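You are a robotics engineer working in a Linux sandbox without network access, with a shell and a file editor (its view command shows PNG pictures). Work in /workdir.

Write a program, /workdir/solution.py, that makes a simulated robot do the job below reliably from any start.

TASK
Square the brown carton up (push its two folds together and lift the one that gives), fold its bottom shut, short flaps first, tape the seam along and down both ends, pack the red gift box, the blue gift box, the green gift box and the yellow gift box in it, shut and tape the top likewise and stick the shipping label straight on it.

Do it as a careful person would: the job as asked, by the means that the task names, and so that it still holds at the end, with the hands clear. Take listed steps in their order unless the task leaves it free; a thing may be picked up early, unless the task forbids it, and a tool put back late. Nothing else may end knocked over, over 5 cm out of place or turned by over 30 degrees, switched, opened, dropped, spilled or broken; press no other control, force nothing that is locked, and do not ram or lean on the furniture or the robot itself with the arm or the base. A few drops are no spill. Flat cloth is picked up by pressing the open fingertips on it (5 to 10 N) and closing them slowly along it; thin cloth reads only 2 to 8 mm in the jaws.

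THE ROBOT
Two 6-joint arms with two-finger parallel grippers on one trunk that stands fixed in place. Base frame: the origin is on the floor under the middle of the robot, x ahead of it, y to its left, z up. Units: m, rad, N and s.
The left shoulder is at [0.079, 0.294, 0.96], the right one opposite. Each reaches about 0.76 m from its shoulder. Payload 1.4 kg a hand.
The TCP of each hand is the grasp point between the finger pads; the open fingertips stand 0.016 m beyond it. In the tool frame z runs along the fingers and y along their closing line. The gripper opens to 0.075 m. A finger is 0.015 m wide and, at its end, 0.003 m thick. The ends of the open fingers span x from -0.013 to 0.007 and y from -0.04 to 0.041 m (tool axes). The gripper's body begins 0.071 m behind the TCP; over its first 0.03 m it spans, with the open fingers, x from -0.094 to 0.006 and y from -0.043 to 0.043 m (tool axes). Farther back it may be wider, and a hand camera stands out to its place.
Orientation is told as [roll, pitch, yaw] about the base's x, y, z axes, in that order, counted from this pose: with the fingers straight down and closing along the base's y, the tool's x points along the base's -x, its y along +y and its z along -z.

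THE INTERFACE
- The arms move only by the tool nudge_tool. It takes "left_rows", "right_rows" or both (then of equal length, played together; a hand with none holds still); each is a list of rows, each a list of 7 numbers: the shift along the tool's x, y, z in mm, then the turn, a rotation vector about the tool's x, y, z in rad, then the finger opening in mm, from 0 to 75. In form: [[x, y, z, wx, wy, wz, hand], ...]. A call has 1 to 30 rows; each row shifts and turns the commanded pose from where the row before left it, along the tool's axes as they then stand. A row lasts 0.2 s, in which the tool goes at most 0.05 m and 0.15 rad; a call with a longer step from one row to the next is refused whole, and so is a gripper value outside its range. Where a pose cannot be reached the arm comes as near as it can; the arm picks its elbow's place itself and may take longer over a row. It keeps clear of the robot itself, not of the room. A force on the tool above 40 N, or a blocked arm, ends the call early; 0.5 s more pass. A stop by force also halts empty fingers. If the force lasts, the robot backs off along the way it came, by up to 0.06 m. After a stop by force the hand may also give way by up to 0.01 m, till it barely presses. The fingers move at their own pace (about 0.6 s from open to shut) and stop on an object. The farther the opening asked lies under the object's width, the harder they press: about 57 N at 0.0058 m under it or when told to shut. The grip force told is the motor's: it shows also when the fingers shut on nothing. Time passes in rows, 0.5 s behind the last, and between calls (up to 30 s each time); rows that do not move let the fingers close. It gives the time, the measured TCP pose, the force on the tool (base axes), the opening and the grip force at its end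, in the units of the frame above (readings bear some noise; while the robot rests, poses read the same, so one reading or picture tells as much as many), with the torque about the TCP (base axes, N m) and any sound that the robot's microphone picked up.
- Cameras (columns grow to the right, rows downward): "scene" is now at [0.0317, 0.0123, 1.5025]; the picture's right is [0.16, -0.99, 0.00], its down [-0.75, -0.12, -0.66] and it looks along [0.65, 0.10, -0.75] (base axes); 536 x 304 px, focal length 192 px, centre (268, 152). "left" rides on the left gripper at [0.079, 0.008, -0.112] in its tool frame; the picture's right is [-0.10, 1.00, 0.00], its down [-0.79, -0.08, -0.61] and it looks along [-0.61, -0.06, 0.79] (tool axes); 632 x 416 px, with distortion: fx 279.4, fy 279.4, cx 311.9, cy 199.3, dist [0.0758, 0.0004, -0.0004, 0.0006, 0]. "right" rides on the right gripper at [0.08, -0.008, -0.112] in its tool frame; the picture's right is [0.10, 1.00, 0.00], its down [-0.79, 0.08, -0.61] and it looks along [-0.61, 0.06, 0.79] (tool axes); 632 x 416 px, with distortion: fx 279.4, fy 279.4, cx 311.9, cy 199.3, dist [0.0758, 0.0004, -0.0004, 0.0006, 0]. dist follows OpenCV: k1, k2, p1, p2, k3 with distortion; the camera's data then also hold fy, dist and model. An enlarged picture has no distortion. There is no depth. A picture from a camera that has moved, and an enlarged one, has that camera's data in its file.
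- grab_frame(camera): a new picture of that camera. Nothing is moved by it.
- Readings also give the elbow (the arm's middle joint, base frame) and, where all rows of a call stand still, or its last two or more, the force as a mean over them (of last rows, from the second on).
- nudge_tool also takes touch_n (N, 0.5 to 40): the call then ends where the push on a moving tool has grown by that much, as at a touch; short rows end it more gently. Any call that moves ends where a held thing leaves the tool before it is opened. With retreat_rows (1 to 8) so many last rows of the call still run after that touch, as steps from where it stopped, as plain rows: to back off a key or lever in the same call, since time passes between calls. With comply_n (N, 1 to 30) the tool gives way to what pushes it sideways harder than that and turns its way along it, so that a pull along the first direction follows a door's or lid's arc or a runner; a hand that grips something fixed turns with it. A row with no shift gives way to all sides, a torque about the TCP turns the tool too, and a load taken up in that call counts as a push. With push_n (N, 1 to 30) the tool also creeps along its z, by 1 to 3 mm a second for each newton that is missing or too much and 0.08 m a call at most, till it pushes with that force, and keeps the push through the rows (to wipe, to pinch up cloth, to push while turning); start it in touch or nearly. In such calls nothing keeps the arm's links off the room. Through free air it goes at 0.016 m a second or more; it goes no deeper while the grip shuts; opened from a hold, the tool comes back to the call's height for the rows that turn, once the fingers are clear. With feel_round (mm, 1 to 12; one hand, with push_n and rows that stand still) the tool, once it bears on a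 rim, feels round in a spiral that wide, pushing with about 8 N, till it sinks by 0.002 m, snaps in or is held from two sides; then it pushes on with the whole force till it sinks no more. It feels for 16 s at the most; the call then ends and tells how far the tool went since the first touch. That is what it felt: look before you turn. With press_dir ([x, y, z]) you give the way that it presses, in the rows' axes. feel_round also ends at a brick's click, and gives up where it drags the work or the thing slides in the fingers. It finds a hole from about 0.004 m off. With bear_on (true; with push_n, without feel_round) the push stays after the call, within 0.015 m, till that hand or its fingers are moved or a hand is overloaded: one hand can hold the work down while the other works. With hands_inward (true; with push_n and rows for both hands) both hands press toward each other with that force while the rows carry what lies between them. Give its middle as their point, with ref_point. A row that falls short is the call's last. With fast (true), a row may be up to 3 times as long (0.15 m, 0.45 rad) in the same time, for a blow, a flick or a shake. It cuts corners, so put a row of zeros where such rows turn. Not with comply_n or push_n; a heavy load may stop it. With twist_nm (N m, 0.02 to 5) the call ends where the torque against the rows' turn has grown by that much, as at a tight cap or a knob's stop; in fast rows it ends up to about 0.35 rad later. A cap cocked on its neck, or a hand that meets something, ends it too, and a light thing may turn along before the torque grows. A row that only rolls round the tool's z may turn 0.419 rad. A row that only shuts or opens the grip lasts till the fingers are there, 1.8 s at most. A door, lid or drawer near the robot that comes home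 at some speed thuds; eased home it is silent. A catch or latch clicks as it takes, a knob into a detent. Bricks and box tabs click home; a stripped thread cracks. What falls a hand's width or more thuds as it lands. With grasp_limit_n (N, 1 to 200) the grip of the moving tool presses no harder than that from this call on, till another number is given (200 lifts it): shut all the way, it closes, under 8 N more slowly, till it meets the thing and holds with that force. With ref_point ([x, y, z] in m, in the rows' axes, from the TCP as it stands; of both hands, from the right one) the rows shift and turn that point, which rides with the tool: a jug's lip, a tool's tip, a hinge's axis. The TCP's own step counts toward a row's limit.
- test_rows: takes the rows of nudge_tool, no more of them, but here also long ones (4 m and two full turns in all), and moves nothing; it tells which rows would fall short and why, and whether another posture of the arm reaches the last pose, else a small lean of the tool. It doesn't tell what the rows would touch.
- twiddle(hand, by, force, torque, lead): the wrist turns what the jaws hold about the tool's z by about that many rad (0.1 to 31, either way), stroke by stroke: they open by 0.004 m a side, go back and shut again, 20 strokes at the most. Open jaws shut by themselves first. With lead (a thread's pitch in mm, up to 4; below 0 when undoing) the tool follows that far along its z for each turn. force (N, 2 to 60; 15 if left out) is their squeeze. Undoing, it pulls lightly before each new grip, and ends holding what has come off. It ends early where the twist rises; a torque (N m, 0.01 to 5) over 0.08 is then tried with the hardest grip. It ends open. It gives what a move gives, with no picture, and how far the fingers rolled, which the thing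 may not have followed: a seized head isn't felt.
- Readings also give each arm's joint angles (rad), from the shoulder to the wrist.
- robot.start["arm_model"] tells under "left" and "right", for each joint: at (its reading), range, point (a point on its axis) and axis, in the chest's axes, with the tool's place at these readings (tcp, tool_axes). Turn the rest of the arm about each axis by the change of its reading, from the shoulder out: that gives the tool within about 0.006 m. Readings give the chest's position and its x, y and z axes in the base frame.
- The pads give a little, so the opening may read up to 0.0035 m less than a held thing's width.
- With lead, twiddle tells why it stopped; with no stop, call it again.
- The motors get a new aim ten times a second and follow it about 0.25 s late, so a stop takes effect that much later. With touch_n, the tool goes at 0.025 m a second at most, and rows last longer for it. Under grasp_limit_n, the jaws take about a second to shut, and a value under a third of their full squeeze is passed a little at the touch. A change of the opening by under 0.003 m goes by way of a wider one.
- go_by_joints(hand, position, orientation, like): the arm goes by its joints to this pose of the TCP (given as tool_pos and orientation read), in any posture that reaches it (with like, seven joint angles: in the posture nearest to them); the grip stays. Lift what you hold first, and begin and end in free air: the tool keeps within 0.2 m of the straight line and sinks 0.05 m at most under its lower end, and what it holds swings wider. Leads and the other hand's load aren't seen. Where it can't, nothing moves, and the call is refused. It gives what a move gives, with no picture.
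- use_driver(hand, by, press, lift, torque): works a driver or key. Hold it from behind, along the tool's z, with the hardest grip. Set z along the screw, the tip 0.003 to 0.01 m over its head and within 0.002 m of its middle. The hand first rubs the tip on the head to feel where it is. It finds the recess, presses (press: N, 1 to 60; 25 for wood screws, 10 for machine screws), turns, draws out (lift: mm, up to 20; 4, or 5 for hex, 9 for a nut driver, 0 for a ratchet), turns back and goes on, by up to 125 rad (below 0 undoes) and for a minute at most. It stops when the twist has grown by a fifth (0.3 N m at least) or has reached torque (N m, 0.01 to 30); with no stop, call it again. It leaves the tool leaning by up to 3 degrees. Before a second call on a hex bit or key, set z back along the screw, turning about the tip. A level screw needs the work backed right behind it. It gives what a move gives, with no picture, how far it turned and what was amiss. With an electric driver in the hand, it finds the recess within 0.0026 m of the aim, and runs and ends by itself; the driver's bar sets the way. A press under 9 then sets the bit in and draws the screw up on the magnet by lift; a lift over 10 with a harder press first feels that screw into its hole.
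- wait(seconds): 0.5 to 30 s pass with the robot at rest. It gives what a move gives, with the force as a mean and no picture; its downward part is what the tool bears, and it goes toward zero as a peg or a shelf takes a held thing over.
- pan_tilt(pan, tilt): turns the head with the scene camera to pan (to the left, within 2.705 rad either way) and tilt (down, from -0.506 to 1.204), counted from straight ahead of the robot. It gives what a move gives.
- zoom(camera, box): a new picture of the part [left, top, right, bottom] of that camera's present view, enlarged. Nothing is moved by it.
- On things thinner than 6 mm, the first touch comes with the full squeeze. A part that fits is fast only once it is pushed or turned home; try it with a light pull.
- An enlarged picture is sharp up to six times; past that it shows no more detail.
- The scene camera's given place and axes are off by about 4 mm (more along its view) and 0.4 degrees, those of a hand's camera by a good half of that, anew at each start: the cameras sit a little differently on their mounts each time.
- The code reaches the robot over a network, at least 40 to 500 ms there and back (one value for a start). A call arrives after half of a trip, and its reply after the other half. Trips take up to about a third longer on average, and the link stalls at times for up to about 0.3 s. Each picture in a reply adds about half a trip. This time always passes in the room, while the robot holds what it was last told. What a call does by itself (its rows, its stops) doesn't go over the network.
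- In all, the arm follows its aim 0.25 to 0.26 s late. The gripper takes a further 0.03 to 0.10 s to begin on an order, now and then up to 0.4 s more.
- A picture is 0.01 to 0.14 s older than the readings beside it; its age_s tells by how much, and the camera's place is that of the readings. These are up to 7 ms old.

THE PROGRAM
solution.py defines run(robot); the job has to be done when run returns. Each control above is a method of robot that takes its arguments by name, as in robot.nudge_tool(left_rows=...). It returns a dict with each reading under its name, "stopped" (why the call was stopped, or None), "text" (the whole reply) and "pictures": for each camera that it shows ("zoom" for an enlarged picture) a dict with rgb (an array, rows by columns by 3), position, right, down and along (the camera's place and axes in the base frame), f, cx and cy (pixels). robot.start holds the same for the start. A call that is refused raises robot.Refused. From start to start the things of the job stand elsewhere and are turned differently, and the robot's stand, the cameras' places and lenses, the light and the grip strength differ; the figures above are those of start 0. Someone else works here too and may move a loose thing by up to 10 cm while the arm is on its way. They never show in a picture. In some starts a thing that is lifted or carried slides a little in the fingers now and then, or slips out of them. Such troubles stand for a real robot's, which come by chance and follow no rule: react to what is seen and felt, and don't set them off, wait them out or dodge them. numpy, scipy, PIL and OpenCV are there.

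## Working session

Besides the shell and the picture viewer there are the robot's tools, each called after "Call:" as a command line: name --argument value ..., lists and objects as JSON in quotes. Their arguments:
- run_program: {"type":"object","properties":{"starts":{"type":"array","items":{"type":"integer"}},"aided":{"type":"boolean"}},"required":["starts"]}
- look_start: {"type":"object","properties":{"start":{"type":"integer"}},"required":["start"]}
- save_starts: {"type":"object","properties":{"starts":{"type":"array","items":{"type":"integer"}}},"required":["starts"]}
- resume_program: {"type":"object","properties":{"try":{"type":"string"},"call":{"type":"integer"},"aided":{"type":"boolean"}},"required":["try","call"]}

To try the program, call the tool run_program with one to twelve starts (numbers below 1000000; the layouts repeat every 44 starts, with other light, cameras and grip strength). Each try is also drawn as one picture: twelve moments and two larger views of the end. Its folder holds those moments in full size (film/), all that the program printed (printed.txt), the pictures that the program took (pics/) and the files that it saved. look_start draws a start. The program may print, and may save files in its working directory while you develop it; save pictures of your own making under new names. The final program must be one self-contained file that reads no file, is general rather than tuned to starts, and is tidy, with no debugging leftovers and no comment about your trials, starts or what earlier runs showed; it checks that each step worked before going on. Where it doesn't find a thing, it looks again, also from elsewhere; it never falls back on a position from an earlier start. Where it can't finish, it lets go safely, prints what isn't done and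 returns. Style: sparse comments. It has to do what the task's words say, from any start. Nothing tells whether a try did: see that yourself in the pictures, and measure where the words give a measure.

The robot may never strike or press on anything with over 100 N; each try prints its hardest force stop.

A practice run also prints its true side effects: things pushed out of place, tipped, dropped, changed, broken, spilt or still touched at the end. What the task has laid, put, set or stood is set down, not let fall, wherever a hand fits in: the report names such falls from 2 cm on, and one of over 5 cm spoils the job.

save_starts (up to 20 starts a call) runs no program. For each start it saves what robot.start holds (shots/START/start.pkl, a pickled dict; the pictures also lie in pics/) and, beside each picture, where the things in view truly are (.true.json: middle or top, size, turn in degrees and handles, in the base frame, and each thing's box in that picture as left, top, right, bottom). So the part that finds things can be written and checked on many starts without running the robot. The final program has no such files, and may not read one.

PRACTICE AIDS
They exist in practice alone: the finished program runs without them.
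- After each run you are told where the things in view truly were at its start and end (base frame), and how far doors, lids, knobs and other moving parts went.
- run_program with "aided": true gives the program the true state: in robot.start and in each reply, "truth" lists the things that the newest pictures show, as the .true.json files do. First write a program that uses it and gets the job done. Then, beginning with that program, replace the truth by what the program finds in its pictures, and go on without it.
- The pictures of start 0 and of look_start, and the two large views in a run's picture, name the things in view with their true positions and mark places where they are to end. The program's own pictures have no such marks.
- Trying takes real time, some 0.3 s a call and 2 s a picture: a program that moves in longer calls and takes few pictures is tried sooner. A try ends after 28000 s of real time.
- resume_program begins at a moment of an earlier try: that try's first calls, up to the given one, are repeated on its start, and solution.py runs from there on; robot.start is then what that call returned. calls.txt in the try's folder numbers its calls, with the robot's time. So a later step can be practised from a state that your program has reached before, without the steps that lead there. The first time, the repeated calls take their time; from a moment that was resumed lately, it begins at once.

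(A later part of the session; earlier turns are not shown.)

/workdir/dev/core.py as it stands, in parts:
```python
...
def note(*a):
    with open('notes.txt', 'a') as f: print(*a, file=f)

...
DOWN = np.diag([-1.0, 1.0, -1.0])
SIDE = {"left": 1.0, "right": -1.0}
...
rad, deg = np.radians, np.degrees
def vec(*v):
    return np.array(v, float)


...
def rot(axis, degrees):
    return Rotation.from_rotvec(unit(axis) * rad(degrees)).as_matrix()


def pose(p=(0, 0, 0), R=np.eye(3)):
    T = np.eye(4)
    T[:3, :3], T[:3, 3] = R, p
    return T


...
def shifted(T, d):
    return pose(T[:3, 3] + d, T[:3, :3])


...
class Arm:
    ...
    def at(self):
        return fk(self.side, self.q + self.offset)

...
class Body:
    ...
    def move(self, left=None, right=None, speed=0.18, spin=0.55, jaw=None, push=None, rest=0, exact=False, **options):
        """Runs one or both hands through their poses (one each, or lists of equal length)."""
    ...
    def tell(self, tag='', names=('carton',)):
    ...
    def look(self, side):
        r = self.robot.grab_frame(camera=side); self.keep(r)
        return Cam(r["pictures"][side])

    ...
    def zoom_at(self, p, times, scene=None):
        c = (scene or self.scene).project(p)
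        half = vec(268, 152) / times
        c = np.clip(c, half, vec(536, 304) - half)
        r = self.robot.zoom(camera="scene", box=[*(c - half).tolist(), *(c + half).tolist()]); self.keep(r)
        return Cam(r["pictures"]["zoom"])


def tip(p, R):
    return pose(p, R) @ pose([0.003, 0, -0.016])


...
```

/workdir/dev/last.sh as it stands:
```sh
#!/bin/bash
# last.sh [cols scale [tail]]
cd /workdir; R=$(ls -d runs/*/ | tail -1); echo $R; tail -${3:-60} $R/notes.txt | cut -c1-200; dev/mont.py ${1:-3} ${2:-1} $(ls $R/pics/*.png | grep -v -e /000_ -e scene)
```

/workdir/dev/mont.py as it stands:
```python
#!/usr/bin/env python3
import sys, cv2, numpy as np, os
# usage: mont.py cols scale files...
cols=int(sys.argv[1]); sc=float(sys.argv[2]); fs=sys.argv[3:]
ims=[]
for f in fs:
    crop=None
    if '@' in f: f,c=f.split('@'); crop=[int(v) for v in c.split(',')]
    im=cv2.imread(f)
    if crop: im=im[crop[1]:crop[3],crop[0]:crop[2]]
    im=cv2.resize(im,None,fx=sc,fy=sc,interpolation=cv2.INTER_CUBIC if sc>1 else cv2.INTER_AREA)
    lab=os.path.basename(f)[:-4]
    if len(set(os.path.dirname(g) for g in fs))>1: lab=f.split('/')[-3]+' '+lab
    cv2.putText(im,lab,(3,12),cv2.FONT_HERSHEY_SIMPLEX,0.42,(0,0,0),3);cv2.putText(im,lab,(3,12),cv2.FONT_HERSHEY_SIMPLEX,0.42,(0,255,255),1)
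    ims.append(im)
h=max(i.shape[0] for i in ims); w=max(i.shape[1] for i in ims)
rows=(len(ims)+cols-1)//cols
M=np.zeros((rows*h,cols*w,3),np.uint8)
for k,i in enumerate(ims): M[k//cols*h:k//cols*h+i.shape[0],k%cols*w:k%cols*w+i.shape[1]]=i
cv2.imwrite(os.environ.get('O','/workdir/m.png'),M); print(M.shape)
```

View /workdir/m.png

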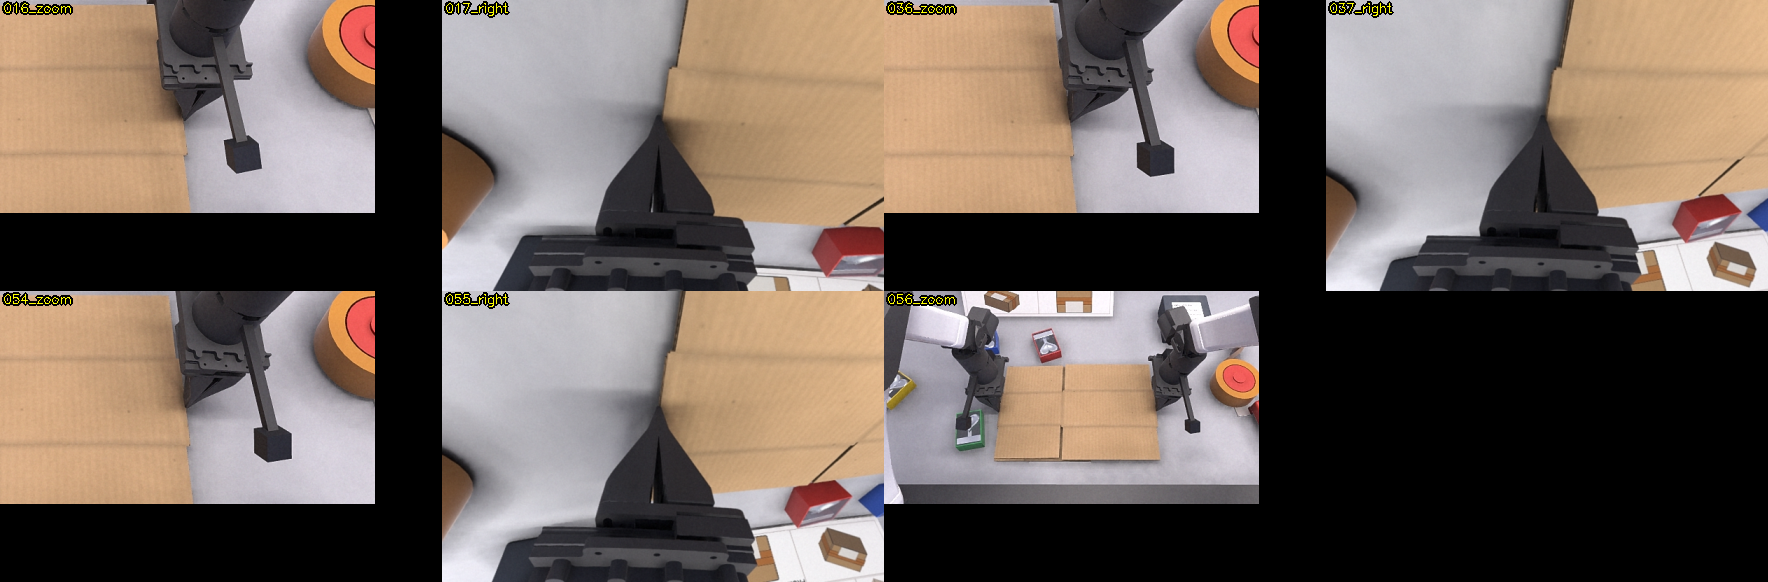

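```bash
cd /workdir; cat > dev/e5.py <<'EOF'
def run(robot):
    b = Body(robot)
    robot.pan_tilt(pan=0, tilt=1.0)
    b.scene = b.look('scene')
    see=lambda t:(b.zoom_at(vec(0.36,0.03,0.80),2.5), b.tell(t,['wall','inside']))
    def ang():
        return b.truth['brown carton left wall']['now']
    for wl,wr in ((0,9),(2,11),(3,14),(0,12),(0,7)):
        note('try',wl,wr)
        RL=rot(X,-30)@DOWN; RR=rot(X,30)@DOWN
        y=b.truth['brown carton inside']['top'][1]; yl=y+.112; yr=y-.262
        b.move(left=tip([0.36,yl+.012,0.77],RL),right=tip([0.36,yr-.02,0.77],RR),jaw=dict(left=wl,right=wr))
        zr=.7405+wr/4000
        L=tip([0.36,yl+.01,.7405],RL); R=tip([0.36,yr+.002,zr],RR)
        b.move(left=L,right=shifted(R,-.022*Y),speed=0.04)
        b.move(left=L,right=R,speed=0.02,push=dict(left=vec(0,0,-12)))
        for f,up in ((12,0),(12,.008),(17,.008),(22,.008)):
            b.move(left=[L]*4,right=[shifted(R,up*Z)]*4,push=dict(left=np.linspace(b.left.push,vec(0,-f*.7,-12),5)[1:],right=np.linspace(b.right.push,vec(0,f,0),5)[1:]),rest=2); b.tell(f,['wall','inside'])
            if ang()>3: break
        if ang()>3: break
        b.move(left=[L]*4,right=[R]*4,push={s:np.linspace(b.arms[s].push,vec(0,0,0),5)[1:] for s in SIDE},rest=2)
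        b.move(left=shifted(L,.015*Y+.01*Z),right=shifted(R,-.015*Y+.01*Z)); b.tell('free',['inside'])
    else: return
    y=b.truth['brown carton inside']['top'][1]
    def arc(a): return tip([0.36,y-.11-0.148*np.cos(rad(a))-.008,0.741+0.14*np.sin(rad(a))],RR)
    b.move(left=L,right=[arc(a) for a in (8,12,20)],push=dict(left=[vec(0,-f*.7,-12) for f in (12,8,4)],right=[vec(0,f,1) for f in (12,8,4)]),speed=0.04); see(20)
    b.move(left=L,right=[arc(a) for a in (30,40,50)],speed=0.06,push=dict(left=-5*Z,right=vec(0,2,1))); see(50)
    b.move(right=[arc(a) for a in (60,70,80,90)],speed=0.06,push=dict(right=vec(0,1,0))); see(90)
    b.move(right=[arc(a) for a in (80,70,60,50,40)],speed=0.06); see('back')
    b.now=robot.wait(seconds=10); see('wait')
EOF
cat dev/core.py dev/e5.py > solution.py
```

```text
(no output)
```

Call:
run_program --starts '[2]' --aided true

```text
start 2: the program ran to its end; ended at 92 s after 47 calls; force stops 0; side effects: none; picture: runs/012_start2/film.png
truly, at the start (base frame, m): brown carton middle [0.36, 0.085, 0.742], turned -90.0 degrees; red gift box middle [0.539, 0.101, 0.756], turned 111.0 degrees; brown carton inside top [0.32, 0.085, 0.818], turned -90.0 degrees; blue gift box middle [0.543, 0.271, 0.756], turned -169.0 degrees; green gift box middle [0.304, 0.26, 0.756], turned -80.0 degrees; yellow gift box middle [0.408, 0.466, 0.756], turned -123.0 degrees; shipping label middle [0.58, -0.27, 0.815], turned -90.0 degrees; red tape gun middle [0.384, -0.381, 0.769], turned 10.0 degrees; brown carton left bottom flap middle [0.28, 0.12, 0.748], turned to 0.0 degrees (shut 90.0, open 0.0); brown carton left wall middle [0.36, 0.12, 0.748], turned to 2.0 degrees (shut 90.0, open 0.0); brown carton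 front bottom flap middle [0.276, 0.085, 0.742], turned to 0.0 degrees (shut 90.0, open 0.0); brown carton left top flap middle [0.44, 0.12, 0.748], turned to 0.0 degrees (shut 90.0, open 0.0); brown carton front top flap middle [0.444, 0.085, 0.742], turned to 0.0 degrees (shut 90.0, open 0.0); brown carton right bottom flap middle [0.28, -0.1, 0.744], turned to -0.0 degrees (shut 90.0, open 0.0); brown carton right wall middle [0.36, -0.1, 0.744], turned to 2.0 degrees (shut 90.0, open 0.0); label feeder middle [0.606, -0.27, 0.777], turned -90.0 degrees
truly, at the end (base frame, m): brown carton middle [0.361, 0.125, 0.742], turned -89.0 degrees; red gift box middle [0.539, 0.101, 0.756], turned 111.0 degrees; brown carton inside top [0.322, 0.124, 0.818], turned -89.0 degrees; blue gift box middle [0.543, 0.271, 0.756], turned -169.0 degrees; green gift box middle [0.297, 0.268, 0.756], turned -80.0 degrees; yellow gift box middle [0.408, 0.466, 0.756], turned -123.0 degrees; shipping label middle [0.58, -0.27, 0.815], turned -90.0 degrees; brown carton left wall middle [0.361, 0.16, 0.748], turned to 2.0 degrees (shut 90.0, open 0.0); brown carton right wall middle [0.364, -0.061, 0.744], turned to 2.0 degrees (shut 90.0, open 0.0); brown carton left bottom flap middle [0.281, 0.159, 0.748], turned to 0.0 degrees (shut 90.0, open 0.0); brown carton right bottom flap middle [0.284, -0.061, 0.744], turned to 0.0 degrees (shut 90.0, open 0.0); brown carton left top flap middle [0.441, 0.161, 0.748], turned to 0.0 degrees (shut 90.0, open 0.0); brown carton back wall middle [0.363, -0.025, 0.751], turned to 178.0 degrees (shut 90.0, open 0.0); brown carton front bottom flap middle [0.278, 0.123, 0.742], turned to 0.1 degrees (shut 90.0, open 0.0); brown carton back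 bottom flap middle [0.28, -0.026, 0.751], turned to 0.0 degrees (shut 90.0, open 0.0); brown carton front top flap middle [0.445, 0.126, 0.742], turned to 0.0 degrees (shut 90.0, open 0.0)
truly, parts that move: brown carton left bottom flap turns from 90 (shut) to 0 (open) degrees: 0 at the start, 0 to 0 on the way, 0 at the end; brown carton left wall turns from 90 (shut) to 0 (open) degrees: 2 at the start, 2 to 2.4 on the way, 2 at the end; brown carton front bottom flap turns from 90 (shut) to 0 (open) degrees: 0 at the start, 0 to 0.1 on the way, 0.1 at the end; brown carton left top flap turns from 90 (shut) to 0 (open) degrees: 0 at the start, 0 to 0 on the way, 0 at the end; brown carton front top flap turns from 90 (shut) to 0 (open) degrees: 0 at the start, 0 to 0.1 on the way, 0 at the end; brown carton right bottom flap turns from 90 (shut) to 0 (open) degrees: -0 at the start, -0 to -0 on the way, 0 at the end; brown carton right wall turns from 90 (shut) to 0 (open) degrees: 2 at the start, 2 to 2.4 on the way, 2 at the end; brown carton right top flap turns from 90 (shut) to 0 (open) degrees: -0 at the start, -0 to -0 on the way, 0 at the end
```

```bash
cd /workdir; dev/last.sh 3 0.8 100
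```

```text
runs/012_start2/
 t19.5 r (355 -179 761) e(-2 5 4)(1 0 -1) F(-1 -0 1) w9.2
 t20.6 l (352 225 758) e(-5 -5 -7)(-0 1 1) F(-1 -1 0) w0.0
 t20.6 r (354 -194 761) e(-3 4 -6)(0 1 -1) F(-0 -0 -2) w9.2
## free in [0.319, 0.097, 0.818] y-90
try 2 11
 t22.3 l (352 221 783) e(-5 -9 -1)(-2 1 1) F(-0 0 -2) w2.0
 t22.3 r (356 -192 784) e(-1 1 0)(1 -0 -0) F(-0 -1 -1) w11.4
 t24.1 l (356 220 757) e(-1 -8 3)(-2 1 0) F(-0 0 3) w2.0
 t24.1 r (350 -190 758) e(-7 3 1)(0 1 -0) F(0 -2 6) w11.4
 t26.3 l (356 221 755) e(-1 -6 1)(-2 1 0) F(1 2 16) w1.6
 t26.3 r (350 -189 758) e(-7 -19 1)(-2 2 -2) F(-1 -12 15) w11.6
 t28.5 l (355 219 756) e(-2 -8 2)(-2 1 0) F(2 10 18) w0.0
 t28.5 r (350 -172 759) e(-7 -1 1)(-0 1 -0) F(1 -14 6) w10.4
## 12 bw 178, in [0.319, 0.101, 0.819] y-90, lw 2, rw 2
 t30.7 l (355 219 756) e(-2 -8 2)(-2 1 0) F(3 9 19) w0.0
 t30.7 r (351 -172 759) e(-7 -1 -6)(-0 1 -0) F(-0 -12 -2) w10.4
## 12 bw 178, in [0.32, 0.101, 0.819] y-90, lw 2, rw 2
 t32.9 l (355 219 756) e(-2 -9 2)(-2 1 0) F(1 13 16) w0.0
 t32.9 r (351 -171 759) e(-7 0 -6)(-0 1 -0) F(0 -16 -1) w10.0
## 17 bw 178, in [0.32, 0.101, 0.819] y-90, lw 2, rw 2
 t35.0 l (355 218 756) e(-2 -10 2)(-2 1 0) F(1 17 15) w0.0
 t35.0 r (350 -169 760) e(-7 2 -5)(0 1 -0) F(1 -21 -1) w9.6
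## 22 bw 178, in [0.32, 0.101, 0.819] y-90, lw 2, rw 2
 t37.2 l (355 221 757) e(-2 -7 3)(-2 1 1) F(0 2 8) w0.2
 t37.2 r (352 -174 758) e(-5 -3 0)(-1 1 -1) F(-1 -4 7) w10.0
 t38.4 l (352 233 758) e(-5 -9 -6)(-2 1 1) F(0 -0 -1) w1.8
 t38.4 r (353 -182 758) e(-4 4 -9)(-1 1 -1) F(0 0 -2) w11.2
## free in [0.32, 0.101, 0.818] y-90
try 3 14
 t40.0 l (351 228 781) e(-6 -6 -3)(-2 1 0) F(0 0 -1) w2.0
 t40.0 r (355 -188 781) e(-2 1 -3)(-0 0 -0) F(0 0 -1) w14.4
 t41.8 l (355 226 757) e(-2 -5 3)(-2 0 1) F(0 1 4) w2.0
 t41.8 r (350 -189 759) e(-7 0 1)(-0 1 -0) F(0 0 4) w14.2
 t44.0 l (355 228 755) e(-2 -3 1)(-1 0 1) F(-0 2 16) w1.4
 t44.0 r (350 -186 759) e(-7 -19 0)(-2 2 -2) F(-1 -12 17) w14.4
 t46.1 l (355 226 756) e(-2 -5 2)(-2 0 1) F(-0 11 17) w0.0
 t46.1 r (351 -166 759) e(-6 1 1)(-0 1 -0) F(-2 -13 7) w13.2
## 12 bw 178, in [0.32, 0.108, 0.819] y-90, lw 2, rw 2
 t48.4 l (355 226 756) e(-2 -5 2)(-2 0 1) F(-0 10 18) w0.0
 t48.4 r (352 -166 759) e(-6 1 -7)(-0 1 -0) F(-0 -12 -0) w13.2
## 12 bw 178, in [0.32, 0.108, 0.819] y-90, lw 2, rw 2
 t50.6 l (355 225 756) e(-3 -6 2)(-2 1 1) F(-1 14 17) w0.0
 t50.6 r (351 -165 760) e(-6 2 -6)(0 1 -0) F(-1 -16 -1) w13.2
## 17 bw 178, in [0.32, 0.108, 0.819] y-90, lw 2, rw 2
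 t52.8 l (354 225 756) e(-3 -7 2)(-2 1 0) F(-1 17 17) w0.0
 t52.8 r (351 -164 760) e(-6 3 -6)(0 1 -0) F(-1 -19 1) w12.8
## 22 bw 178, in [0.32, 0.109, 0.819] y-90, lw 2, rw 2
 t55.2 l (355 227 756) e(-2 -4 2)(-2 0 1) F(-0 3 8) w0.2
 t55.2 r (353 -168 758) e(-5 -2 0)(-1 1 -1) F(-2 -1 8) w12.6
 t56.4 l (351 238 758) e(-6 -8 -6)(-2 1 1) F(-1 0 -2) w2.0
 t56.4 r (354 -181 759) e(-3 1 -9)(-0 1 -1) F(-0 0 0) w14.4
## free in [0.32, 0.107, 0.818] y-90
try 0 12
 t58.0 l (354 234 782) e(-3 -5 -2)(-1 1 0) F(-0 0 -1) w0.0
 t58.0 r (356 -182 780) e(-1 1 -4)(-0 1 -0) F(-0 1 -2) w11.8
 t59.8 l (355 234 756) e(-2 -3 2)(-1 1 1) F(0 2 4) w0.0
 t59.8 r (351 -183 758) e(-6 0 1)(-0 1 -0) F(-0 0 4) w11.6
 t62.0 l (355 235 754) e(-2 -2 -0)(-1 0 1) F(1 1 15) w0.0
 t62.0 r (351 -180 758) e(-6 -19 0)(-2 2 -2) F(-1 -11 16) w12.0
 t64.2 l (355 233 755) e(-3 -5 1)(-1 1 1) F(-0 11 18) w0.0
 t64.2 r (352 -158 758) e(-5 3 1)(-0 1 -0) F(-0 -14 6) w10.8
## 12 bw 178, in [0.32, 0.116, 0.819] y-90, lw 2, rw 2
 t66.3 l (355 233 755) e(-3 -5 1)(-1 1 1) F(-1 11 18) w0.0
 t66.3 r (352 -158 758) e(-5 3 -7)(-0 1 -0) F(-2 -11 -1) w10.8
## 12 bw 178, in [0.32, 0.116, 0.819] y-90, lw 2, rw 2
 t68.5 l (354 232 755) e(-3 -5 1)(-2 1 1) F(-0 14 18) w0.0
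 t68.5 r (352 -157 759) e(-5 4 -6)(0 1 -0) F(-0 -15 -2) w10.6
## 17 bw 178, in [0.32, 0.116, 0.819] y-90, lw 2, rw 2
 t70.7 l (354 231 756) e(-3 -6 2)(-2 1 0) F(-0 17 17) w0.0
 t70.7 r (352 -156 760) e(-6 5 -6)(0 1 -0) F(1 -20 -1) w10.2
## 22 bw 178, in [0.32, 0.116, 0.819] y-90, lw 2, rw 2
 t72.9 l (355 234 756) e(-2 -4 2)(-1 1 1) F(0 2 8) w0.0
 t72.9 r (353 -160 757) e(-4 1 -0)(-1 1 -1) F(-1 -2 6) w10.6
 t74.1 l (351 245 757) e(-6 -8 -7)(-1 1 1) F(-1 -0 -0) w0.0
 t74.1 r (355 -170 758) e(-2 5 -10)(-0 1 -1) F(0 -0 -1) w11.6
## free in [0.321, 0.115, 0.818] y-90
try 0 7
 t75.9 l (353 243 781) e(-4 -4 -3)(-1 1 0) F(-0 1 -1) w0.0
 t75.9 r (356 -171 780) e(-2 4 -4)(-0 1 -1) F(-1 0 -1) w7.2
 t77.7 l (355 242 756) e(-2 -3 2)(-1 1 0) F(2 2 5) w0.0
 t77.7 r (349 -172 757) e(-9 3 1)(-0 2 -1) F(-0 -2 6) w7.0
 t79.8 l (355 243 754) e(-2 -2 -0)(-0 1 0) F(0 2 15) w0.0
 t79.8 r (348 -169 757) e(-9 -17 1)(-2 3 -2) F(-3 -11 13) w7.4
 t82.0 l (354 241 755) e(-3 -4 1)(-1 1 1) F(1 10 17) w0.0
 t82.0 r (351 -148 757) e(-6 5 1)(0 1 -0) F(-2 -12 4) w6.6
## 12 bw 178, in [0.321, 0.124, 0.819] y-90, lw 2, rw 2
 t84.2 l (354 241 755) e(-3 -4 1)(-1 1 1) F(1 10 18) w0.0
 t84.2 r (353 -148 758) e(-4 5 -6)(0 1 -0) F(-1 -11 -1) w6.2
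## 12 bw 178, in [0.321, 0.124, 0.819] y-89, lw 2, rw 2
 t86.4 l (354 240 755) e(-3 -5 1)(-1 1 1) F(-1 13 17) w0.0
 t86.4 r (353 -147 759) e(-4 6 -6)(0 1 0) F(1 -15 -1) w6.0
## 17 bw 178, in [0.321, 0.124, 0.819] y-89, lw 2, rw 2
 t88.6 l (354 239 756) e(-3 -6 1)(-1 1 1) F(1 17 18) w0.0
 t88.6 r (353 -146 759) e(-5 7 -5)(1 1 0) F(-1 -18 -1) w5.6
## 22 bw 178, in [0.322, 0.124, 0.818] y-89, lw 2, rw 2
 t90.8 l (355 242 756) e(-2 -3 2)(-1 1 1) F(1 2 7) w0.0
 t90.8 r (355 -151 756) e(-3 2 -0)(-0 1 -0) F(-2 -2 5) w6.2
 t92.0 l (352 255 757) e(-5 -5 -7)(-1 1 1) F(-1 -1 0) w0.0
 t92.0 r (358 -161 756) e(1 7 -10)(-0 1 -1) F(2 1 -1) w7.2
## free in [0.322, 0.124, 0.818] y-89Traceback (most recent call last):
  File "/workdir/dev/mont.py", line 16, in <module>
    h=max(i.shape[0] for i in ims); w=max(i.shape[1] for i in ims)
ValueError: max() iterable argument is empty
```

View /workdir/m.png

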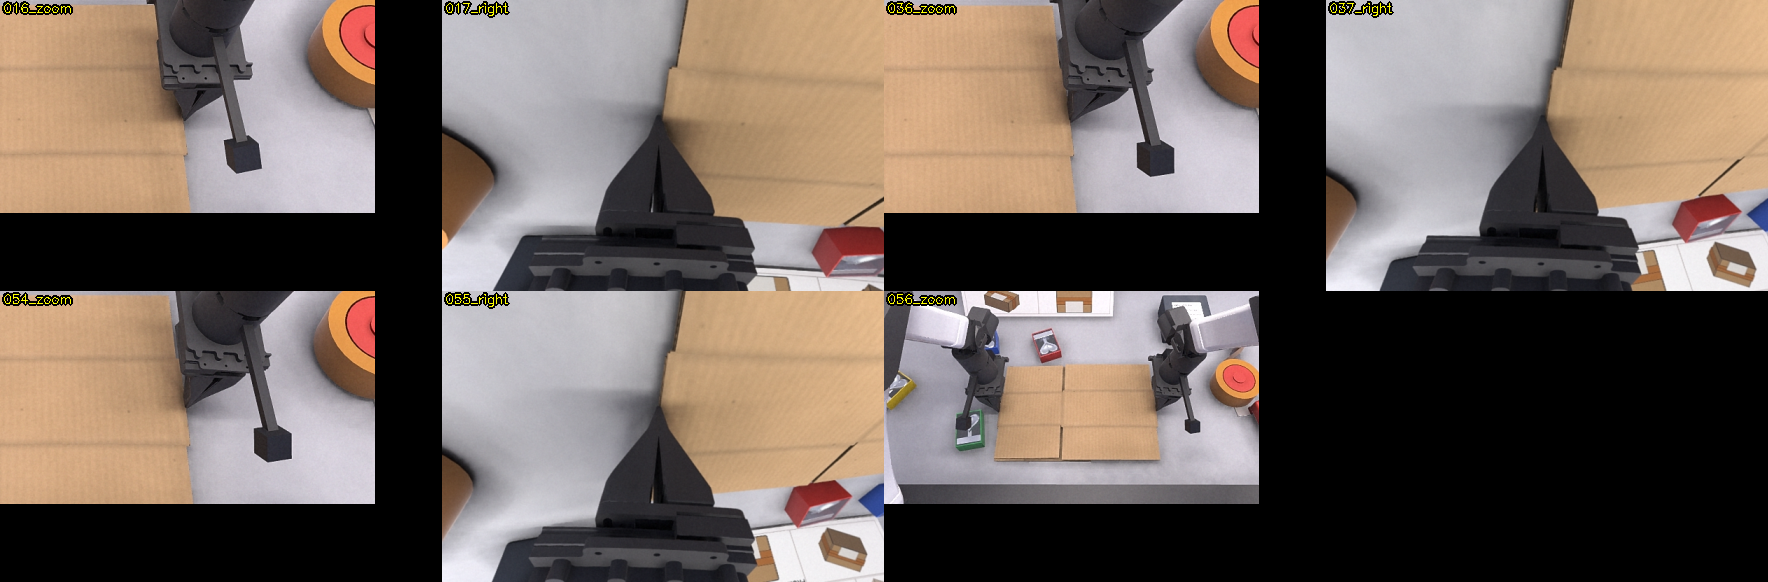

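```bash
cd /workdir; cat > dev/e5.py <<'EOF'
def run(robot):
    b = Body(robot)
    robot.pan_tilt(pan=0, tilt=1.0)
    b.move(**{s:pose([0.3,0.3*SIDE[s],0.9],DOWN) for s in SIDE})
    b.scene = b.look('scene')
    def ang():
        b.tell('',['wall']); t=b.truth; return t['brown carton left wall']['now'], round((t['brown carton inside']['top'][2]-.818)*1000)
    for wl,wr,F in ((0,9,20),(0,12,20),(0,15,20),(0,18,20),(5,9,20),(5,12,20),(5,15,20),(5,18,20),(0,6,20),(5,6,20),(0,12,12),(0,15,12),(5,12,12),(5,15,12)):
        RL=rot(X,-30)@DOWN; RR=rot(X,30)@DOWN
        x,y,_=b.truth['brown carton inside']['top']; x+=.04; yl=y+.112; yr=y-.262
        b.move(left=tip([x,yl+.012,0.77],RL),right=tip([x,yr-.03,0.77],RR),jaw=dict(left=wl,right=wr))
        zr=.7415+wr/4000
        L=tip([x,.19,.7435+wl/4000],RL); R=tip([x,-.185-wr/2500,zr],RR)
        b.move(left=[tip([x,yl+.012,.7445],RL),L],right=[shifted(R,-.012*Y)]*2,speed=0.04,exact=True)
        L=shifted(L,-.003*Z)
        b.move(left=L,right=R,speed=0.02,push=dict(left=vec(0,0,-12)))
        b.move(left=[L]*5,right=[R]*5,push=dict(left=np.linspace(b.left.push,vec(0,-F*.7,-12),6)[1:],right=np.linspace(b.right.push,vec(0,F,-1),6)[1:]),rest=1)
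        z0=b.right.at[2,3]
        b.move(right=shifted(R,.022*Z),push=dict(right=vec(0,F,1)),speed=0.02)
        print(wl,wr,F,ang(),round(z0,4),round((b.right.at[2,3]-z0)*1000), round(b.left.width*1000,1), round(b.right.width*1000,1))
        b.move(left=[L]*4,right=[R]*4,push={s:np.linspace(b.arms[s].push,vec(0,0,0),5)[1:] for s in SIDE},speed=.04)
        b.move(left=shifted(L,.02*Y+.03*Z),right=[shifted(R,-.02*Y+.01*Z),shifted(R,-.02*Y+.07*Z),shifted(R,.05*Y+.07*Z),shifted(R,.05*Y+.03*Z)])
        b.move(right=[shifted(R,.05*Y+.004*Z),shifted(R,.05*Y+.04*Z)],speed=.05); print('    reset',ang())
EOF
cat dev/core.py dev/e5.py > solution.py
```

```text
(no output)
```

Call:
run_program --starts '[2]' --aided true

```text
start 2: the program ran to its end; ended at 252 s after 115 calls; force stops 0; side effects: none; picture: runs/013_start2/film.png
truly, at the start (base frame, m): brown carton middle [0.36, 0.085, 0.742], turned -90.0 degrees; red gift box middle [0.539, 0.101, 0.756], turned 111.0 degrees; brown carton inside top [0.32, 0.085, 0.818], turned -90.0 degrees; blue gift box middle [0.543, 0.271, 0.756], turned -169.0 degrees; green gift box middle [0.304, 0.26, 0.756], turned -80.0 degrees; yellow gift box middle [0.408, 0.466, 0.756], turned -123.0 degrees; shipping label middle [0.58, -0.27, 0.815], turned -90.0 degrees; red tape gun middle [0.384, -0.381, 0.769], turned 10.0 degrees; brown carton left bottom flap middle [0.28, 0.12, 0.748], turned to 0.0 degrees (shut 90.0, open 0.0); brown carton left wall middle [0.36, 0.12, 0.748], turned to 2.0 degrees (shut 90.0, open 0.0); brown carton front bottom flap middle [0.276, 0.085, 0.742], turned to 0.0 degrees (shut 90.0, open 0.0); brown carton left top flap middle [0.44, 0.12, 0.748],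 turned to 0.0 degrees (shut 90.0, open 0.0); brown carton front top flap middle [0.444, 0.085, 0.742], turned to 0.0 degrees (shut 90.0, open 0.0); brown carton right bottom flap middle [0.28, -0.1, 0.744], turned to -0.0 degrees (shut 90.0, open 0.0); brown carton right wall middle [0.36, -0.1, 0.744], turned to 2.0 degrees (shut 90.0, open 0.0); label feeder middle [0.606, -0.27, 0.777], turned -90.0 degrees
truly, at the end (base frame, m): brown carton middle [0.343, 0.06, 0.742], turned -88.0 degrees; red gift box middle [0.539, 0.101, 0.756], turned 111.0 degrees; brown carton inside top [0.304, 0.058, 0.818], turned -88.0 degrees; blue gift box middle [0.543, 0.271, 0.756], turned -169.0 degrees; green gift box middle [0.304, 0.26, 0.756], turned -80.0 degrees; yellow gift box middle [0.408, 0.466, 0.756], turned -123.0 degrees; shipping label middle [0.58, -0.27, 0.815], turned -90.0 degrees; brown carton right wall middle [0.351, -0.125, 0.744], turned to 2.0 degrees (shut 90.0, open 0.0); brown carton back wall middle [0.349, -0.09, 0.751], turned to 178.0 degrees (shut 90.0, open 0.0); brown carton right bottom flap middle [0.271, -0.128, 0.745], turned to 0.3 degrees (shut 90.0, open 0.0); brown carton right top flap middle [0.431, -0.122, 0.744], turned to 0.0 degrees (shut 90.0, open 0.0); brown carton back bottom flap middle [0.266, -0.093, 0.751], turned to 0.0 degrees (shut 90.0, open 0.0); brown carton back top flap middle [0.433, -0.087, 0.751], turned to 0.0 degrees (shut 90.0, open 0.0); brown carton left wall middle [0.342, 0.095, 0.748], turned to 2.0 degrees (shut 90.0, open 0.0); brown carton left top flap middle [0.422, 0.098, 0.748], turned to 0.0 degrees (shut 90.0, open 0.0); brown carton left bottom flap middle [0.262, 0.092, 0.748], turned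 to -0.1 degrees (shut 90.0, open 0.0)
truly, parts that move: brown carton left bottom flap turns from 90 (shut) to 0 (open) degrees: 0 at the start, -0.1 to 0 on the way, -0.1 at the end; brown carton left wall turns from 90 (shut) to 0 (open) degrees: 2 at the start, 2 to 13.5 on the way, 2 at the end; brown carton front bottom flap turns from 90 (shut) to 0 (open) degrees: 0 at the start, 0 to 0.5 on the way, 0.3 at the end; brown carton left top flap turns from 90 (shut) to 0 (open) degrees: 0 at the start, 0 to 0 on the way, 0 at the end; brown carton front top flap turns from 90 (shut) to 0 (open) degrees: 0 at the start, 0 to 0.1 on the way, 0.1 at the end; brown carton right bottom flap turns from 90 (shut) to 0 (open) degrees: -0 at the start, -0 to 0.3 on the way, 0.3 at the end; brown carton right wall turns from 90 (shut) to 0 (open) degrees: 2 at the start, 2 to 13.5 on the way, 2 at the end; brown carton back bottom flap turns from 90 (shut) to 0 (open) degrees: 0 at the start, 0 to 0 on the way, 0 at the end
0 9 20 (12.1, 0) 0.7611 26 0.0 8.0
    reset (2.0, 0)
0 12 20 (13.5, 0) 0.7616 28 0.0 11.0
    reset (2.0, 0)
0 15 20 (11.0, 0) 0.7688 24 0.0 16.4
    reset (2.0, 0)
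0 18 20 (2.0, 7) 0.7703 24 0.0 19.2
    reset (2.0, 0)
5 9 20 (12.8, 1) 0.7601 27 3.6 7.2
    reset (2.0, 0)
5 12 20 (12.2, 1) 0.7603 27 3.4 10.4
    reset (2.0, 0)
5 15 20 (12.2, 1) 0.7608 27 3.4 13.2
    reset (2.0, 0)
5 18 20 (11.4, 1) 0.7685 25 4.4 18.6
    reset (2.0, 0)
0 6 20 (11.9, 0) 0.7588 27 0.0 4.0
    reset (2.0, 0)
5 6 20 (2.1, 6) 0.7593 22 5.4 4.0
    reset (2.0, 0)
0 12 12 (2.0, 7) 0.7597 23 0.0 11.6
    reset (2.0, 0)
0 15 12 (2.0, 7) 0.7607 23 0.0 14.4
    reset (2.0, 0)
5 12 12 (2.1, 7) 0.7595 22 5.8 11.6
    reset (2.0, 0)
5 15 12 (2.0, 1) 0.76 39 6.0 15.2
    reset (2.0, 0)
```

```bash
cd /workdir; cat > dev/e5.py <<'EOF'
def run(robot):
    b = Body(robot)
    robot.pan_tilt(pan=0, tilt=1.0)
    b.scene = b.look('scene')
    see=lambda t:(b.zoom_at(vec(0.36,0.05,0.82),2.5), b.tell(t,['left wall','inside','bottom']))
    RL=rot(X,-35)@DOWN; RR=rot(X,30)@DOWN; x=.36; F=23
    L=tip([x,.19,.7435],RL); R=tip([x,-.189,.7443],RR)
    b.move(left=tip([x,.21,0.77],RL),right=tip([x,-.2,0.77],RR),jaw=dict(left=0,right=11))
    b.move(left=[tip([x,.21,.7445],RL),L],right=[shifted(R,-.012*Y)]*2,speed=0.04,exact=True)
    L=shifted(L,-.003*Z)
    b.move(left=L,right=R,speed=0.02,push=dict(left=vec(0,0,-12)))
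    b.move(left=[L]*5,right=[R]*5,push=dict(left=np.linspace(b.left.push,vec(0,-F*.7,-12),6)[1:],right=np.linspace(b.right.push,vec(0,F,-1),6)[1:]),rest=1)
    def arc(a): return tip([x,-.033-0.148*np.cos(rad(a))-.008,0.741+0.135*np.sin(rad(a))],RR)
    b.move(left=L,right=[arc(a) for a in (7,12,20)],push=dict(left=[vec(0,-f*.7,-12) for f in (F,12,4)],right=[vec(0,f,1) for f in (F,12,4)]),speed=0.025); see(20)
    b.move(left=L,right=[arc(a) for a in (30,40,50)],speed=0.06,push=dict(left=-5*Z,right=vec(0,2,1))); b.tell(50,['wall'])
    b.move(right=arc(30),speed=0.06); b.tell(30,['wall'])
    b.move(right=[arc(a) for a in (60,70,80,90)],speed=0.06,push=dict(right=vec(0,1,0))); see(90)
    b.move(right=[arc(a) for a in (80,70,60,50,40)],speed=0.06); b.tell('back',['wall'])
    b.now=robot.wait(seconds=10); see('wait')
    b.move(right=[arc(a) for a in (60,70,80,90,100,105)],speed=0.06,push=dict(right=vec(0,1,0))); see(105)
    b.move(right=[arc(a) for a in (80,70,60)],speed=0.06); see('back')
EOF
cat dev/core.py dev/e5.py > solution.py
```

```text
(no output)
```

Call:
run_program --starts '[2]' --aided true

```text
start 2: the program ran to its end; ended at 50 s after 19 calls; force stops 0; side effects: parcel is still touched; picture: runs/014_start2/film.png
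truly, at the start (base frame, m): brown carton middle [0.36, 0.085, 0.742], turned -90.0 degrees; red gift box middle [0.539, 0.101, 0.756], turned 111.0 degrees; brown carton inside top [0.32, 0.085, 0.818], turned -90.0 degrees; blue gift box middle [0.543, 0.271, 0.756], turned -169.0 degrees; green gift box middle [0.304, 0.26, 0.756], turned -80.0 degrees; yellow gift box middle [0.408, 0.466, 0.756], turned -123.0 degrees; shipping label middle [0.58, -0.27, 0.815], turned -90.0 degrees; red tape gun middle [0.384, -0.381, 0.769], turned 10.0 degrees; brown carton left bottom flap middle [0.28, 0.12, 0.748], turned to 0.0 degrees (shut 90.0, open 0.0); brown carton left wall middle [0.36, 0.12, 0.748], turned to 2.0 degrees (shut 90.0, open 0.0); brown carton front bottom flap middle [0.276, 0.085, 0.742], turned to 0.0 degrees (shut 90.0, open 0.0); brown carton left top flap middle [0.44, 0.12, 0.748], turned to 0.0 degrees (shut 90.0, open 0.0); brown carton front top flap middle [0.444, 0.085, 0.742], turned to 0.0 degrees (shut 90.0, open 0.0); brown carton right bottom flap middle [0.28, -0.1, 0.744], turned to -0.0 degrees (shut 90.0, open 0.0); brown carton right wall middle [0.36, -0.1, 0.744], turned to 2.0 degrees (shut 90.0, open 0.0); label feeder middle [0.606, -0.27, 0.777], turned -90.0 degrees
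truly, at the end (base frame, m): brown carton middle [0.36, 0.084, 0.742], turned -90.0 degrees; red gift box middle [0.539, 0.101, 0.756], turned 111.0 degrees; brown carton inside top [0.321, 0.084, 0.818], turned -90.0 degrees; blue gift box middle [0.543, 0.271, 0.756], turned -169.0 degrees; green gift box middle [0.304, 0.26, 0.756], turned -80.0 degrees; yellow gift box middle [0.408, 0.466, 0.756], turned -123.0 degrees; shipping label middle [0.58, -0.27, 0.815], turned -90.0 degrees; brown carton left wall middle [0.36, 0.119, 0.748], turned to 2.0 degrees (shut 90.0, open 0.0); brown carton left bottom flap middle [0.28, 0.119, 0.748], turned to 0.0 degrees (shut 90.0, open 0.0); brown carton left top flap middle [0.44, 0.119, 0.748], turned to 0.0 degrees (shut 90.0, open 0.0); brown carton right wall middle [0.361, -0.101, 0.744], turned to 2.0 degrees (shut 90.0, open 0.0); brown carton back wall middle [0.361, -0.066, 0.751], turned to 178.0 degrees (shut 90.0, open 0.0); brown carton front bottom flap middle [0.277, 0.084, 0.742], turned to 0.0 degrees (shut 90.0, open 0.0); brown carton right bottom flap middle [0.281, -0.101, 0.744], turned to -0.0 degrees (shut 90.0, open 0.0); brown carton front top flap middle [0.444, 0.084, 0.742], turned to 0.0 degrees (shut 90.0, open 0.0); brown carton back bottom flap middle [0.277, -0.066, 0.751], turned to 0.1 degrees (shut 90.0, open 0.0)
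truly, parts that move: brown carton left bottom flap turns from 90 (shut) to 0 (open) degrees: 0 at the start, 0 to 0 on the way, 0 at the end; brown carton left wall turns from 90 (shut) to 0 (open) degrees: 2 at the start, 2 to 8 on the way, 2 at the end; brown carton front bottom flap turns from 90 (shut) to 0 (open) degrees: 0 at the start, 0 to 0 on the way, 0 at the end; brown carton left top flap turns from 90 (shut) to 0 (open) degrees: 0 at the start, 0 to 0 on the way, 0 at the end; brown carton front top flap turns from 90 (shut) to 0 (open) degrees: 0 at the start, 0 to 0 on the way, 0 at the end; brown carton right bottom flap turns from 90 (shut) to 0 (open) degrees: -0 at the start, -0 to -0 on the way, -0 at the end; brown carton right wall turns from 90 (shut) to 0 (open) degrees: 2 at the start, 2 to 8 on the way, 2 at the end; brown carton right top flap turns from 90 (shut) to 0 (open) degrees: -0 at the start, -0 to -0 on the way, -0 at the end
```

```bash
cd /workdir; dev/last.sh 3 0.8 20
```

```text
runs/014_start2/
 t9.1 r (354 -201 758) e(-3 -4 0)(-0 1 -1) F(2 -0 -1) w10.6
 t11.3 l (357 200 756) e(0 1 2)(-0 0 0) F(-3 17 18) w0.0
 t11.3 r (353 -186 762) e(-4 11 4)(2 1 0) F(1 -19 -1) w9.2
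 t14.3 l (357 204 754) e(0 5 0)(1 0 0) F(-1 6 18) w0.0
 t14.3 r (357 -185 803) e(-0 3 2)(1 0 -0) F(-0 -4 -2) w10.4
## 20 fbf 0, in [0.321, 0.09, 0.827] y-90, lbf 0, lw 8, rbf -0
 t17.5 l (358 203 755) e(1 4 1)(1 0 1) F(-2 3 12) w0.0
 t17.5 r (358 -137 863) e(1 8 5)(2 0 0) F(0 -0 -2) w10.6
## 50 bw 178, lw 2, rw 2
 t19.5 r (354 -175 823) e(-3 3 1)(1 1 0) F(0 0 0) w10.6
## 30 bw 178, lw 2, rw 2
 t23.7 r (359 -45 891) e(2 5 1)(1 -0 0) F(-3 -2 0) w10.6
## 90 bbf 0, fbf 0, in [0.321, 0.084, 0.818] y-90, lbf 0, lw 2
 t28.4 r (356 -163 840) e(-1 -0 -2)(-0 1 0) F(-0 -0 2) w10.6
## back bw 178, lw 2, rw 2
## wait fbf 0, in [0.321, 0.084, 0.818] y-90, lbf 0, lw 2, rbf -0
 t44.9 r (359 -8 887) e(2 3 2)(1 0 0) F(-2 -2 -0) w10.6
## 105 bbf 0, fbf 0, in [0.321, 0.084, 0.818] y-90, lbf 0, lw 2
 t48.9 r (355 -124 869) e(-2 -1 -3)(-0 1 -0) F(2 1 1) w10.6
## back bbf 0, fbf 0, in [0.321, 0.084, 0.818] y-90, lbf 0, lw 2, rbf -0
(486, 1287, 3)
```

View /workdir/m.png

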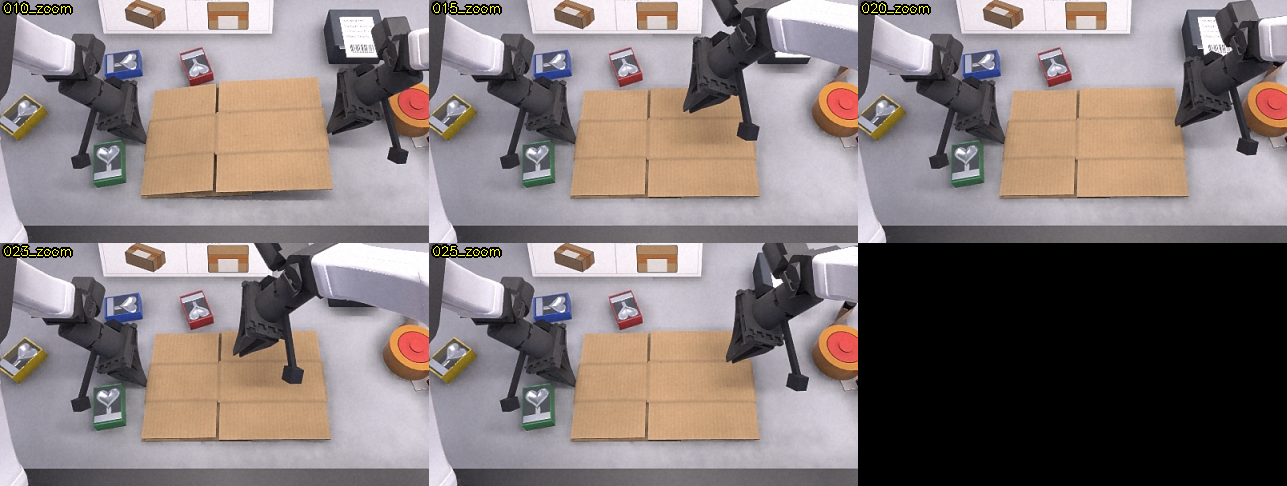

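```bash
cd /workdir; python3 - <<'EOF'
s=open('dev/e5.py').read()
i=s.index("    b.move(left=L,right=[arc(a) for a in (7,12,20)]")
s=s[:i]+'''    def go(A,speed):
        fr=[np.interp(a,[7,20,40,60,80],[F,17,9,4,0]) for a in A]
        b.move(left=L,right=[arc(a) for a in A],push=dict(left=[vec(0,-f*.7*np.cos(rad(a)),-12) for f,a in zip(fr,A)],right=[rot(X,-a)@vec(0,f,1.5) for f,a in zip(fr,A)]),speed=speed)
    go((7,12,20),.025); see(20)
    go((30,40),.04); b.tell(40,['wall'])
    go((50,60),.04); see(60)
    go((70,80,90),.05); see(90)
    b.move(right=tip([x,-.15,.89],RR),speed=0.06); b.tell('back',['wall'])
    b.now=robot.wait(seconds=10); see('wait')
    b.move(right=[tip([x,-.18,.84],RR),tip([x,-.08,.85],RR),tip([x,-.0,.85],RR)],speed=0.06); see(105)
    b.move(right=tip([x,-.15,.85],RR),speed=0.06); see('back')
'''
open('dev/e5.py','w').write(s)
EOF
cat dev/core.py dev/e5.py > solution.py
```

```text
(no output)
```

Call:
run_program --starts '[2]' --aided true

```text
start 2: the program ran to its end; ended at 50 s after 20 calls; force stops 0; side effects: none; picture: runs/015_start2/film.png
truly, at the start (base frame, m): brown carton middle [0.36, 0.085, 0.742], turned -90.0 degrees; red gift box middle [0.539, 0.101, 0.756], turned 111.0 degrees; brown carton inside top [0.32, 0.085, 0.818], turned -90.0 degrees; blue gift box middle [0.543, 0.271, 0.756], turned -169.0 degrees; green gift box middle [0.304, 0.26, 0.756], turned -80.0 degrees; yellow gift box middle [0.408, 0.466, 0.756], turned -123.0 degrees; shipping label middle [0.58, -0.27, 0.815], turned -90.0 degrees; red tape gun middle [0.384, -0.381, 0.769], turned 10.0 degrees; brown carton left bottom flap middle [0.28, 0.12, 0.748], turned to 0.0 degrees (shut 90.0, open 0.0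); brown carton left wall middle [0.36, 0.12, 0.748], turned to 2.0 degrees (shut 90.0, open 0.0); brown carton front bottom flap middle [0.276, 0.085, 0.742], turned to 0.0 degrees (shut 90.0, open 0.0); brown carton left top flap middle [0.44, 0.12, 0.748], turned to 0.0 degrees (shut 90.0, open 0.0); brown carton front top flap middle [0.444, 0.085, 0.742], turned to 0.0 degrees (shut 90.0, open 0.0); brown carton right bottom flap middle [0.28, -0.1, 0.744], turned to -0.0 degrees (shut 90.0, open 0.0); brown carton right wall middle [0.36, -0.1, 0.744], turned to 2.0 degrees (shut 90.0, open 0.0); label feeder middle [0.606, -0.27, 0.777], turned -90.0 degrees
truly, at the end (base frame, m): brown carton middle [0.36, 0.081, 0.742], turned -90.0 degrees; red gift box middle [0.539, 0.101, 0.756], turned 111.0 degrees; brown carton inside top [0.32, 0.081, 0.818], turned -90.0 degrees; blue gift box middle [0.543, 0.271, 0.756], turned -169.0 degrees; green gift box middle [0.304, 0.26, 0.756], turned -80.0 degrees; yellow gift box middle [0.408, 0.466, 0.756], turned -123.0 degrees; shipping label middle [0.58, -0.27, 0.815], turned -90.0 degrees; brown carton left wall middle [0.36, 0.131, 0.789], turned to 35.8 degrees (shut 90.0, open 0.0); brown carton right wall middle [0.36, -0.091, 0.786], turned to 35.8 degrees (shut 90.0, open 0.0); brown carton left bottom flap middle [0.28, 0.131, 0.789], turned to 0.0 degrees (shut 90.0, open 0.0); brown carton left top flap middle [0.44, 0.131, 0.789], turned to 0.0 degrees (shut 90.0, open 0.0); brown carton back wall middle [0.36, -0.041, 0.833], turned to 144.2 degrees (shut 90.0, open 0.0); brown carton right bottom flap middle [0.28, -0.091, 0.786], turned to -0.0 degrees (shut 90.0, open 0.0); brown carton back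 bottom flap middle [0.276, -0.041, 0.833], turned to 0.0 degrees (shut 90.0, open 0.0); brown carton front bottom flap middle [0.276, 0.081, 0.742], turned to 0.5 degrees (shut 90.0, open 0.0); brown carton back top flap middle [0.444, -0.041, 0.833], turned to 0.0 degrees (shut 90.0, open 0.0)
truly, parts that move: brown carton left bottom flap turns from 90 (shut) to 0 (open) degrees: 0 at the start, 0 to 0 on the way, 0 at the end; brown carton left wall turns from 90 (shut) to 0 (open) degrees: 2 at the start, 2 to 93.6 on the way, 35.8 at the end; brown carton front bottom flap turns from 90 (shut) to 0 (open) degrees: 0 at the start, 0 to 0.5 on the way, 0.5 at the end; brown carton left top flap turns from 90 (shut) to 0 (open) degrees: 0 at the start, 0 to 0 on the way, 0 at the end; brown carton front top flap turns from 90 (shut) to 0 (open) degrees: 0 at the start, 0 to 0.1 on the way, 0.1 at the end; brown carton right bottom flap turns from 90 (shut) to 0 (open) degrees: -0 at the start, -0 to -0 on the way, -0 at the end; brown carton right wall turns from 90 (shut) to 0 (open) degrees: 2 at the start, 2 to 93.6 on the way, 35.8 at the end; brown carton right top flap turns from 90 (shut) to 0 (open) degrees: -0 at the start, -0 to -0 on the way, -0 at the end
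```

```bash
cd /workdir; dev/last.sh 3 0.8 20
```

```text
runs/015_start2/
 t11.3 r (354 -188 761) e(-3 9 4)(2 0 0) F(1 -20 -0) w9.2
 t14.3 l (356 199 755) e(-1 0 1)(-0 0 0) F(-1 13 18) w0.0
 t14.3 r (356 -183 800) e(-2 6 -1)(2 1 -0) F(-0 -14 1) w9.6
## 20 bbf 0, fbf 0, in [0.321, 0.082, 0.819] y-90, lbf 0, lw 18, rbf -0
 t17.4 l (357 201 754) e(-0 2 1)(0 0 0) F(-4 8 18) w0.0
 t17.4 r (356 -166 838) e(-1 -4 -4)(-1 1 -0) F(-1 -9 1) w10.0
## 40 bw 146, lw 34, rw 34
 t19.9 l (357 202 754) e(0 3 0)(1 0 0) F(-2 4 17) w0.0
 t19.9 r (357 -131 874) e(-0 -9 2)(-2 0 -1) F(-0 -8 6) w10.4
## 60 bbf 0, fbf 0, in [0.321, 0.081, 0.819] y-90, lbf 0, lw 55, rbf -0
 t23.4 l (357 202 754) e(0 3 0)(1 0 0) F(-2 2 17) w0.0
 t23.4 r (358 -42 900) e(2 8 11)(2 -0 -0) F(-3 -3 2) w10.8
## 90 bbf 0, fbf 0, in [0.321, 0.08, 0.82] y-90, lbf 0, lw 94, rbf -0
 t27.4 r (354 -159 903) e(-3 -1 -1)(0 1 0) F(4 0 -1) w10.6
## back bw 144, lw 36, rw 36
## wait bbf 0, fbf 0, in [0.32, 0.081, 0.818] y-90, lbf 0, lw 36, rbf -0
 t44.2 r (357 -8 864) e(0 -0 1)(0 0 -0) F(-2 -2 0) w10.6
## 105 bbf 0, fbf 0, in [0.32, 0.081, 0.818] y-90, lbf 0, lw 36, rbf -0
 t48.6 r (354 -157 862) e(-3 1 -2)(-0 1 -0) F(3 1 0) w10.6
## back bbf 0, fbf 0, in [0.32, 0.081, 0.818] y-90, lbf 0, lw 36, rbf -0
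(486, 1287, 3)
```

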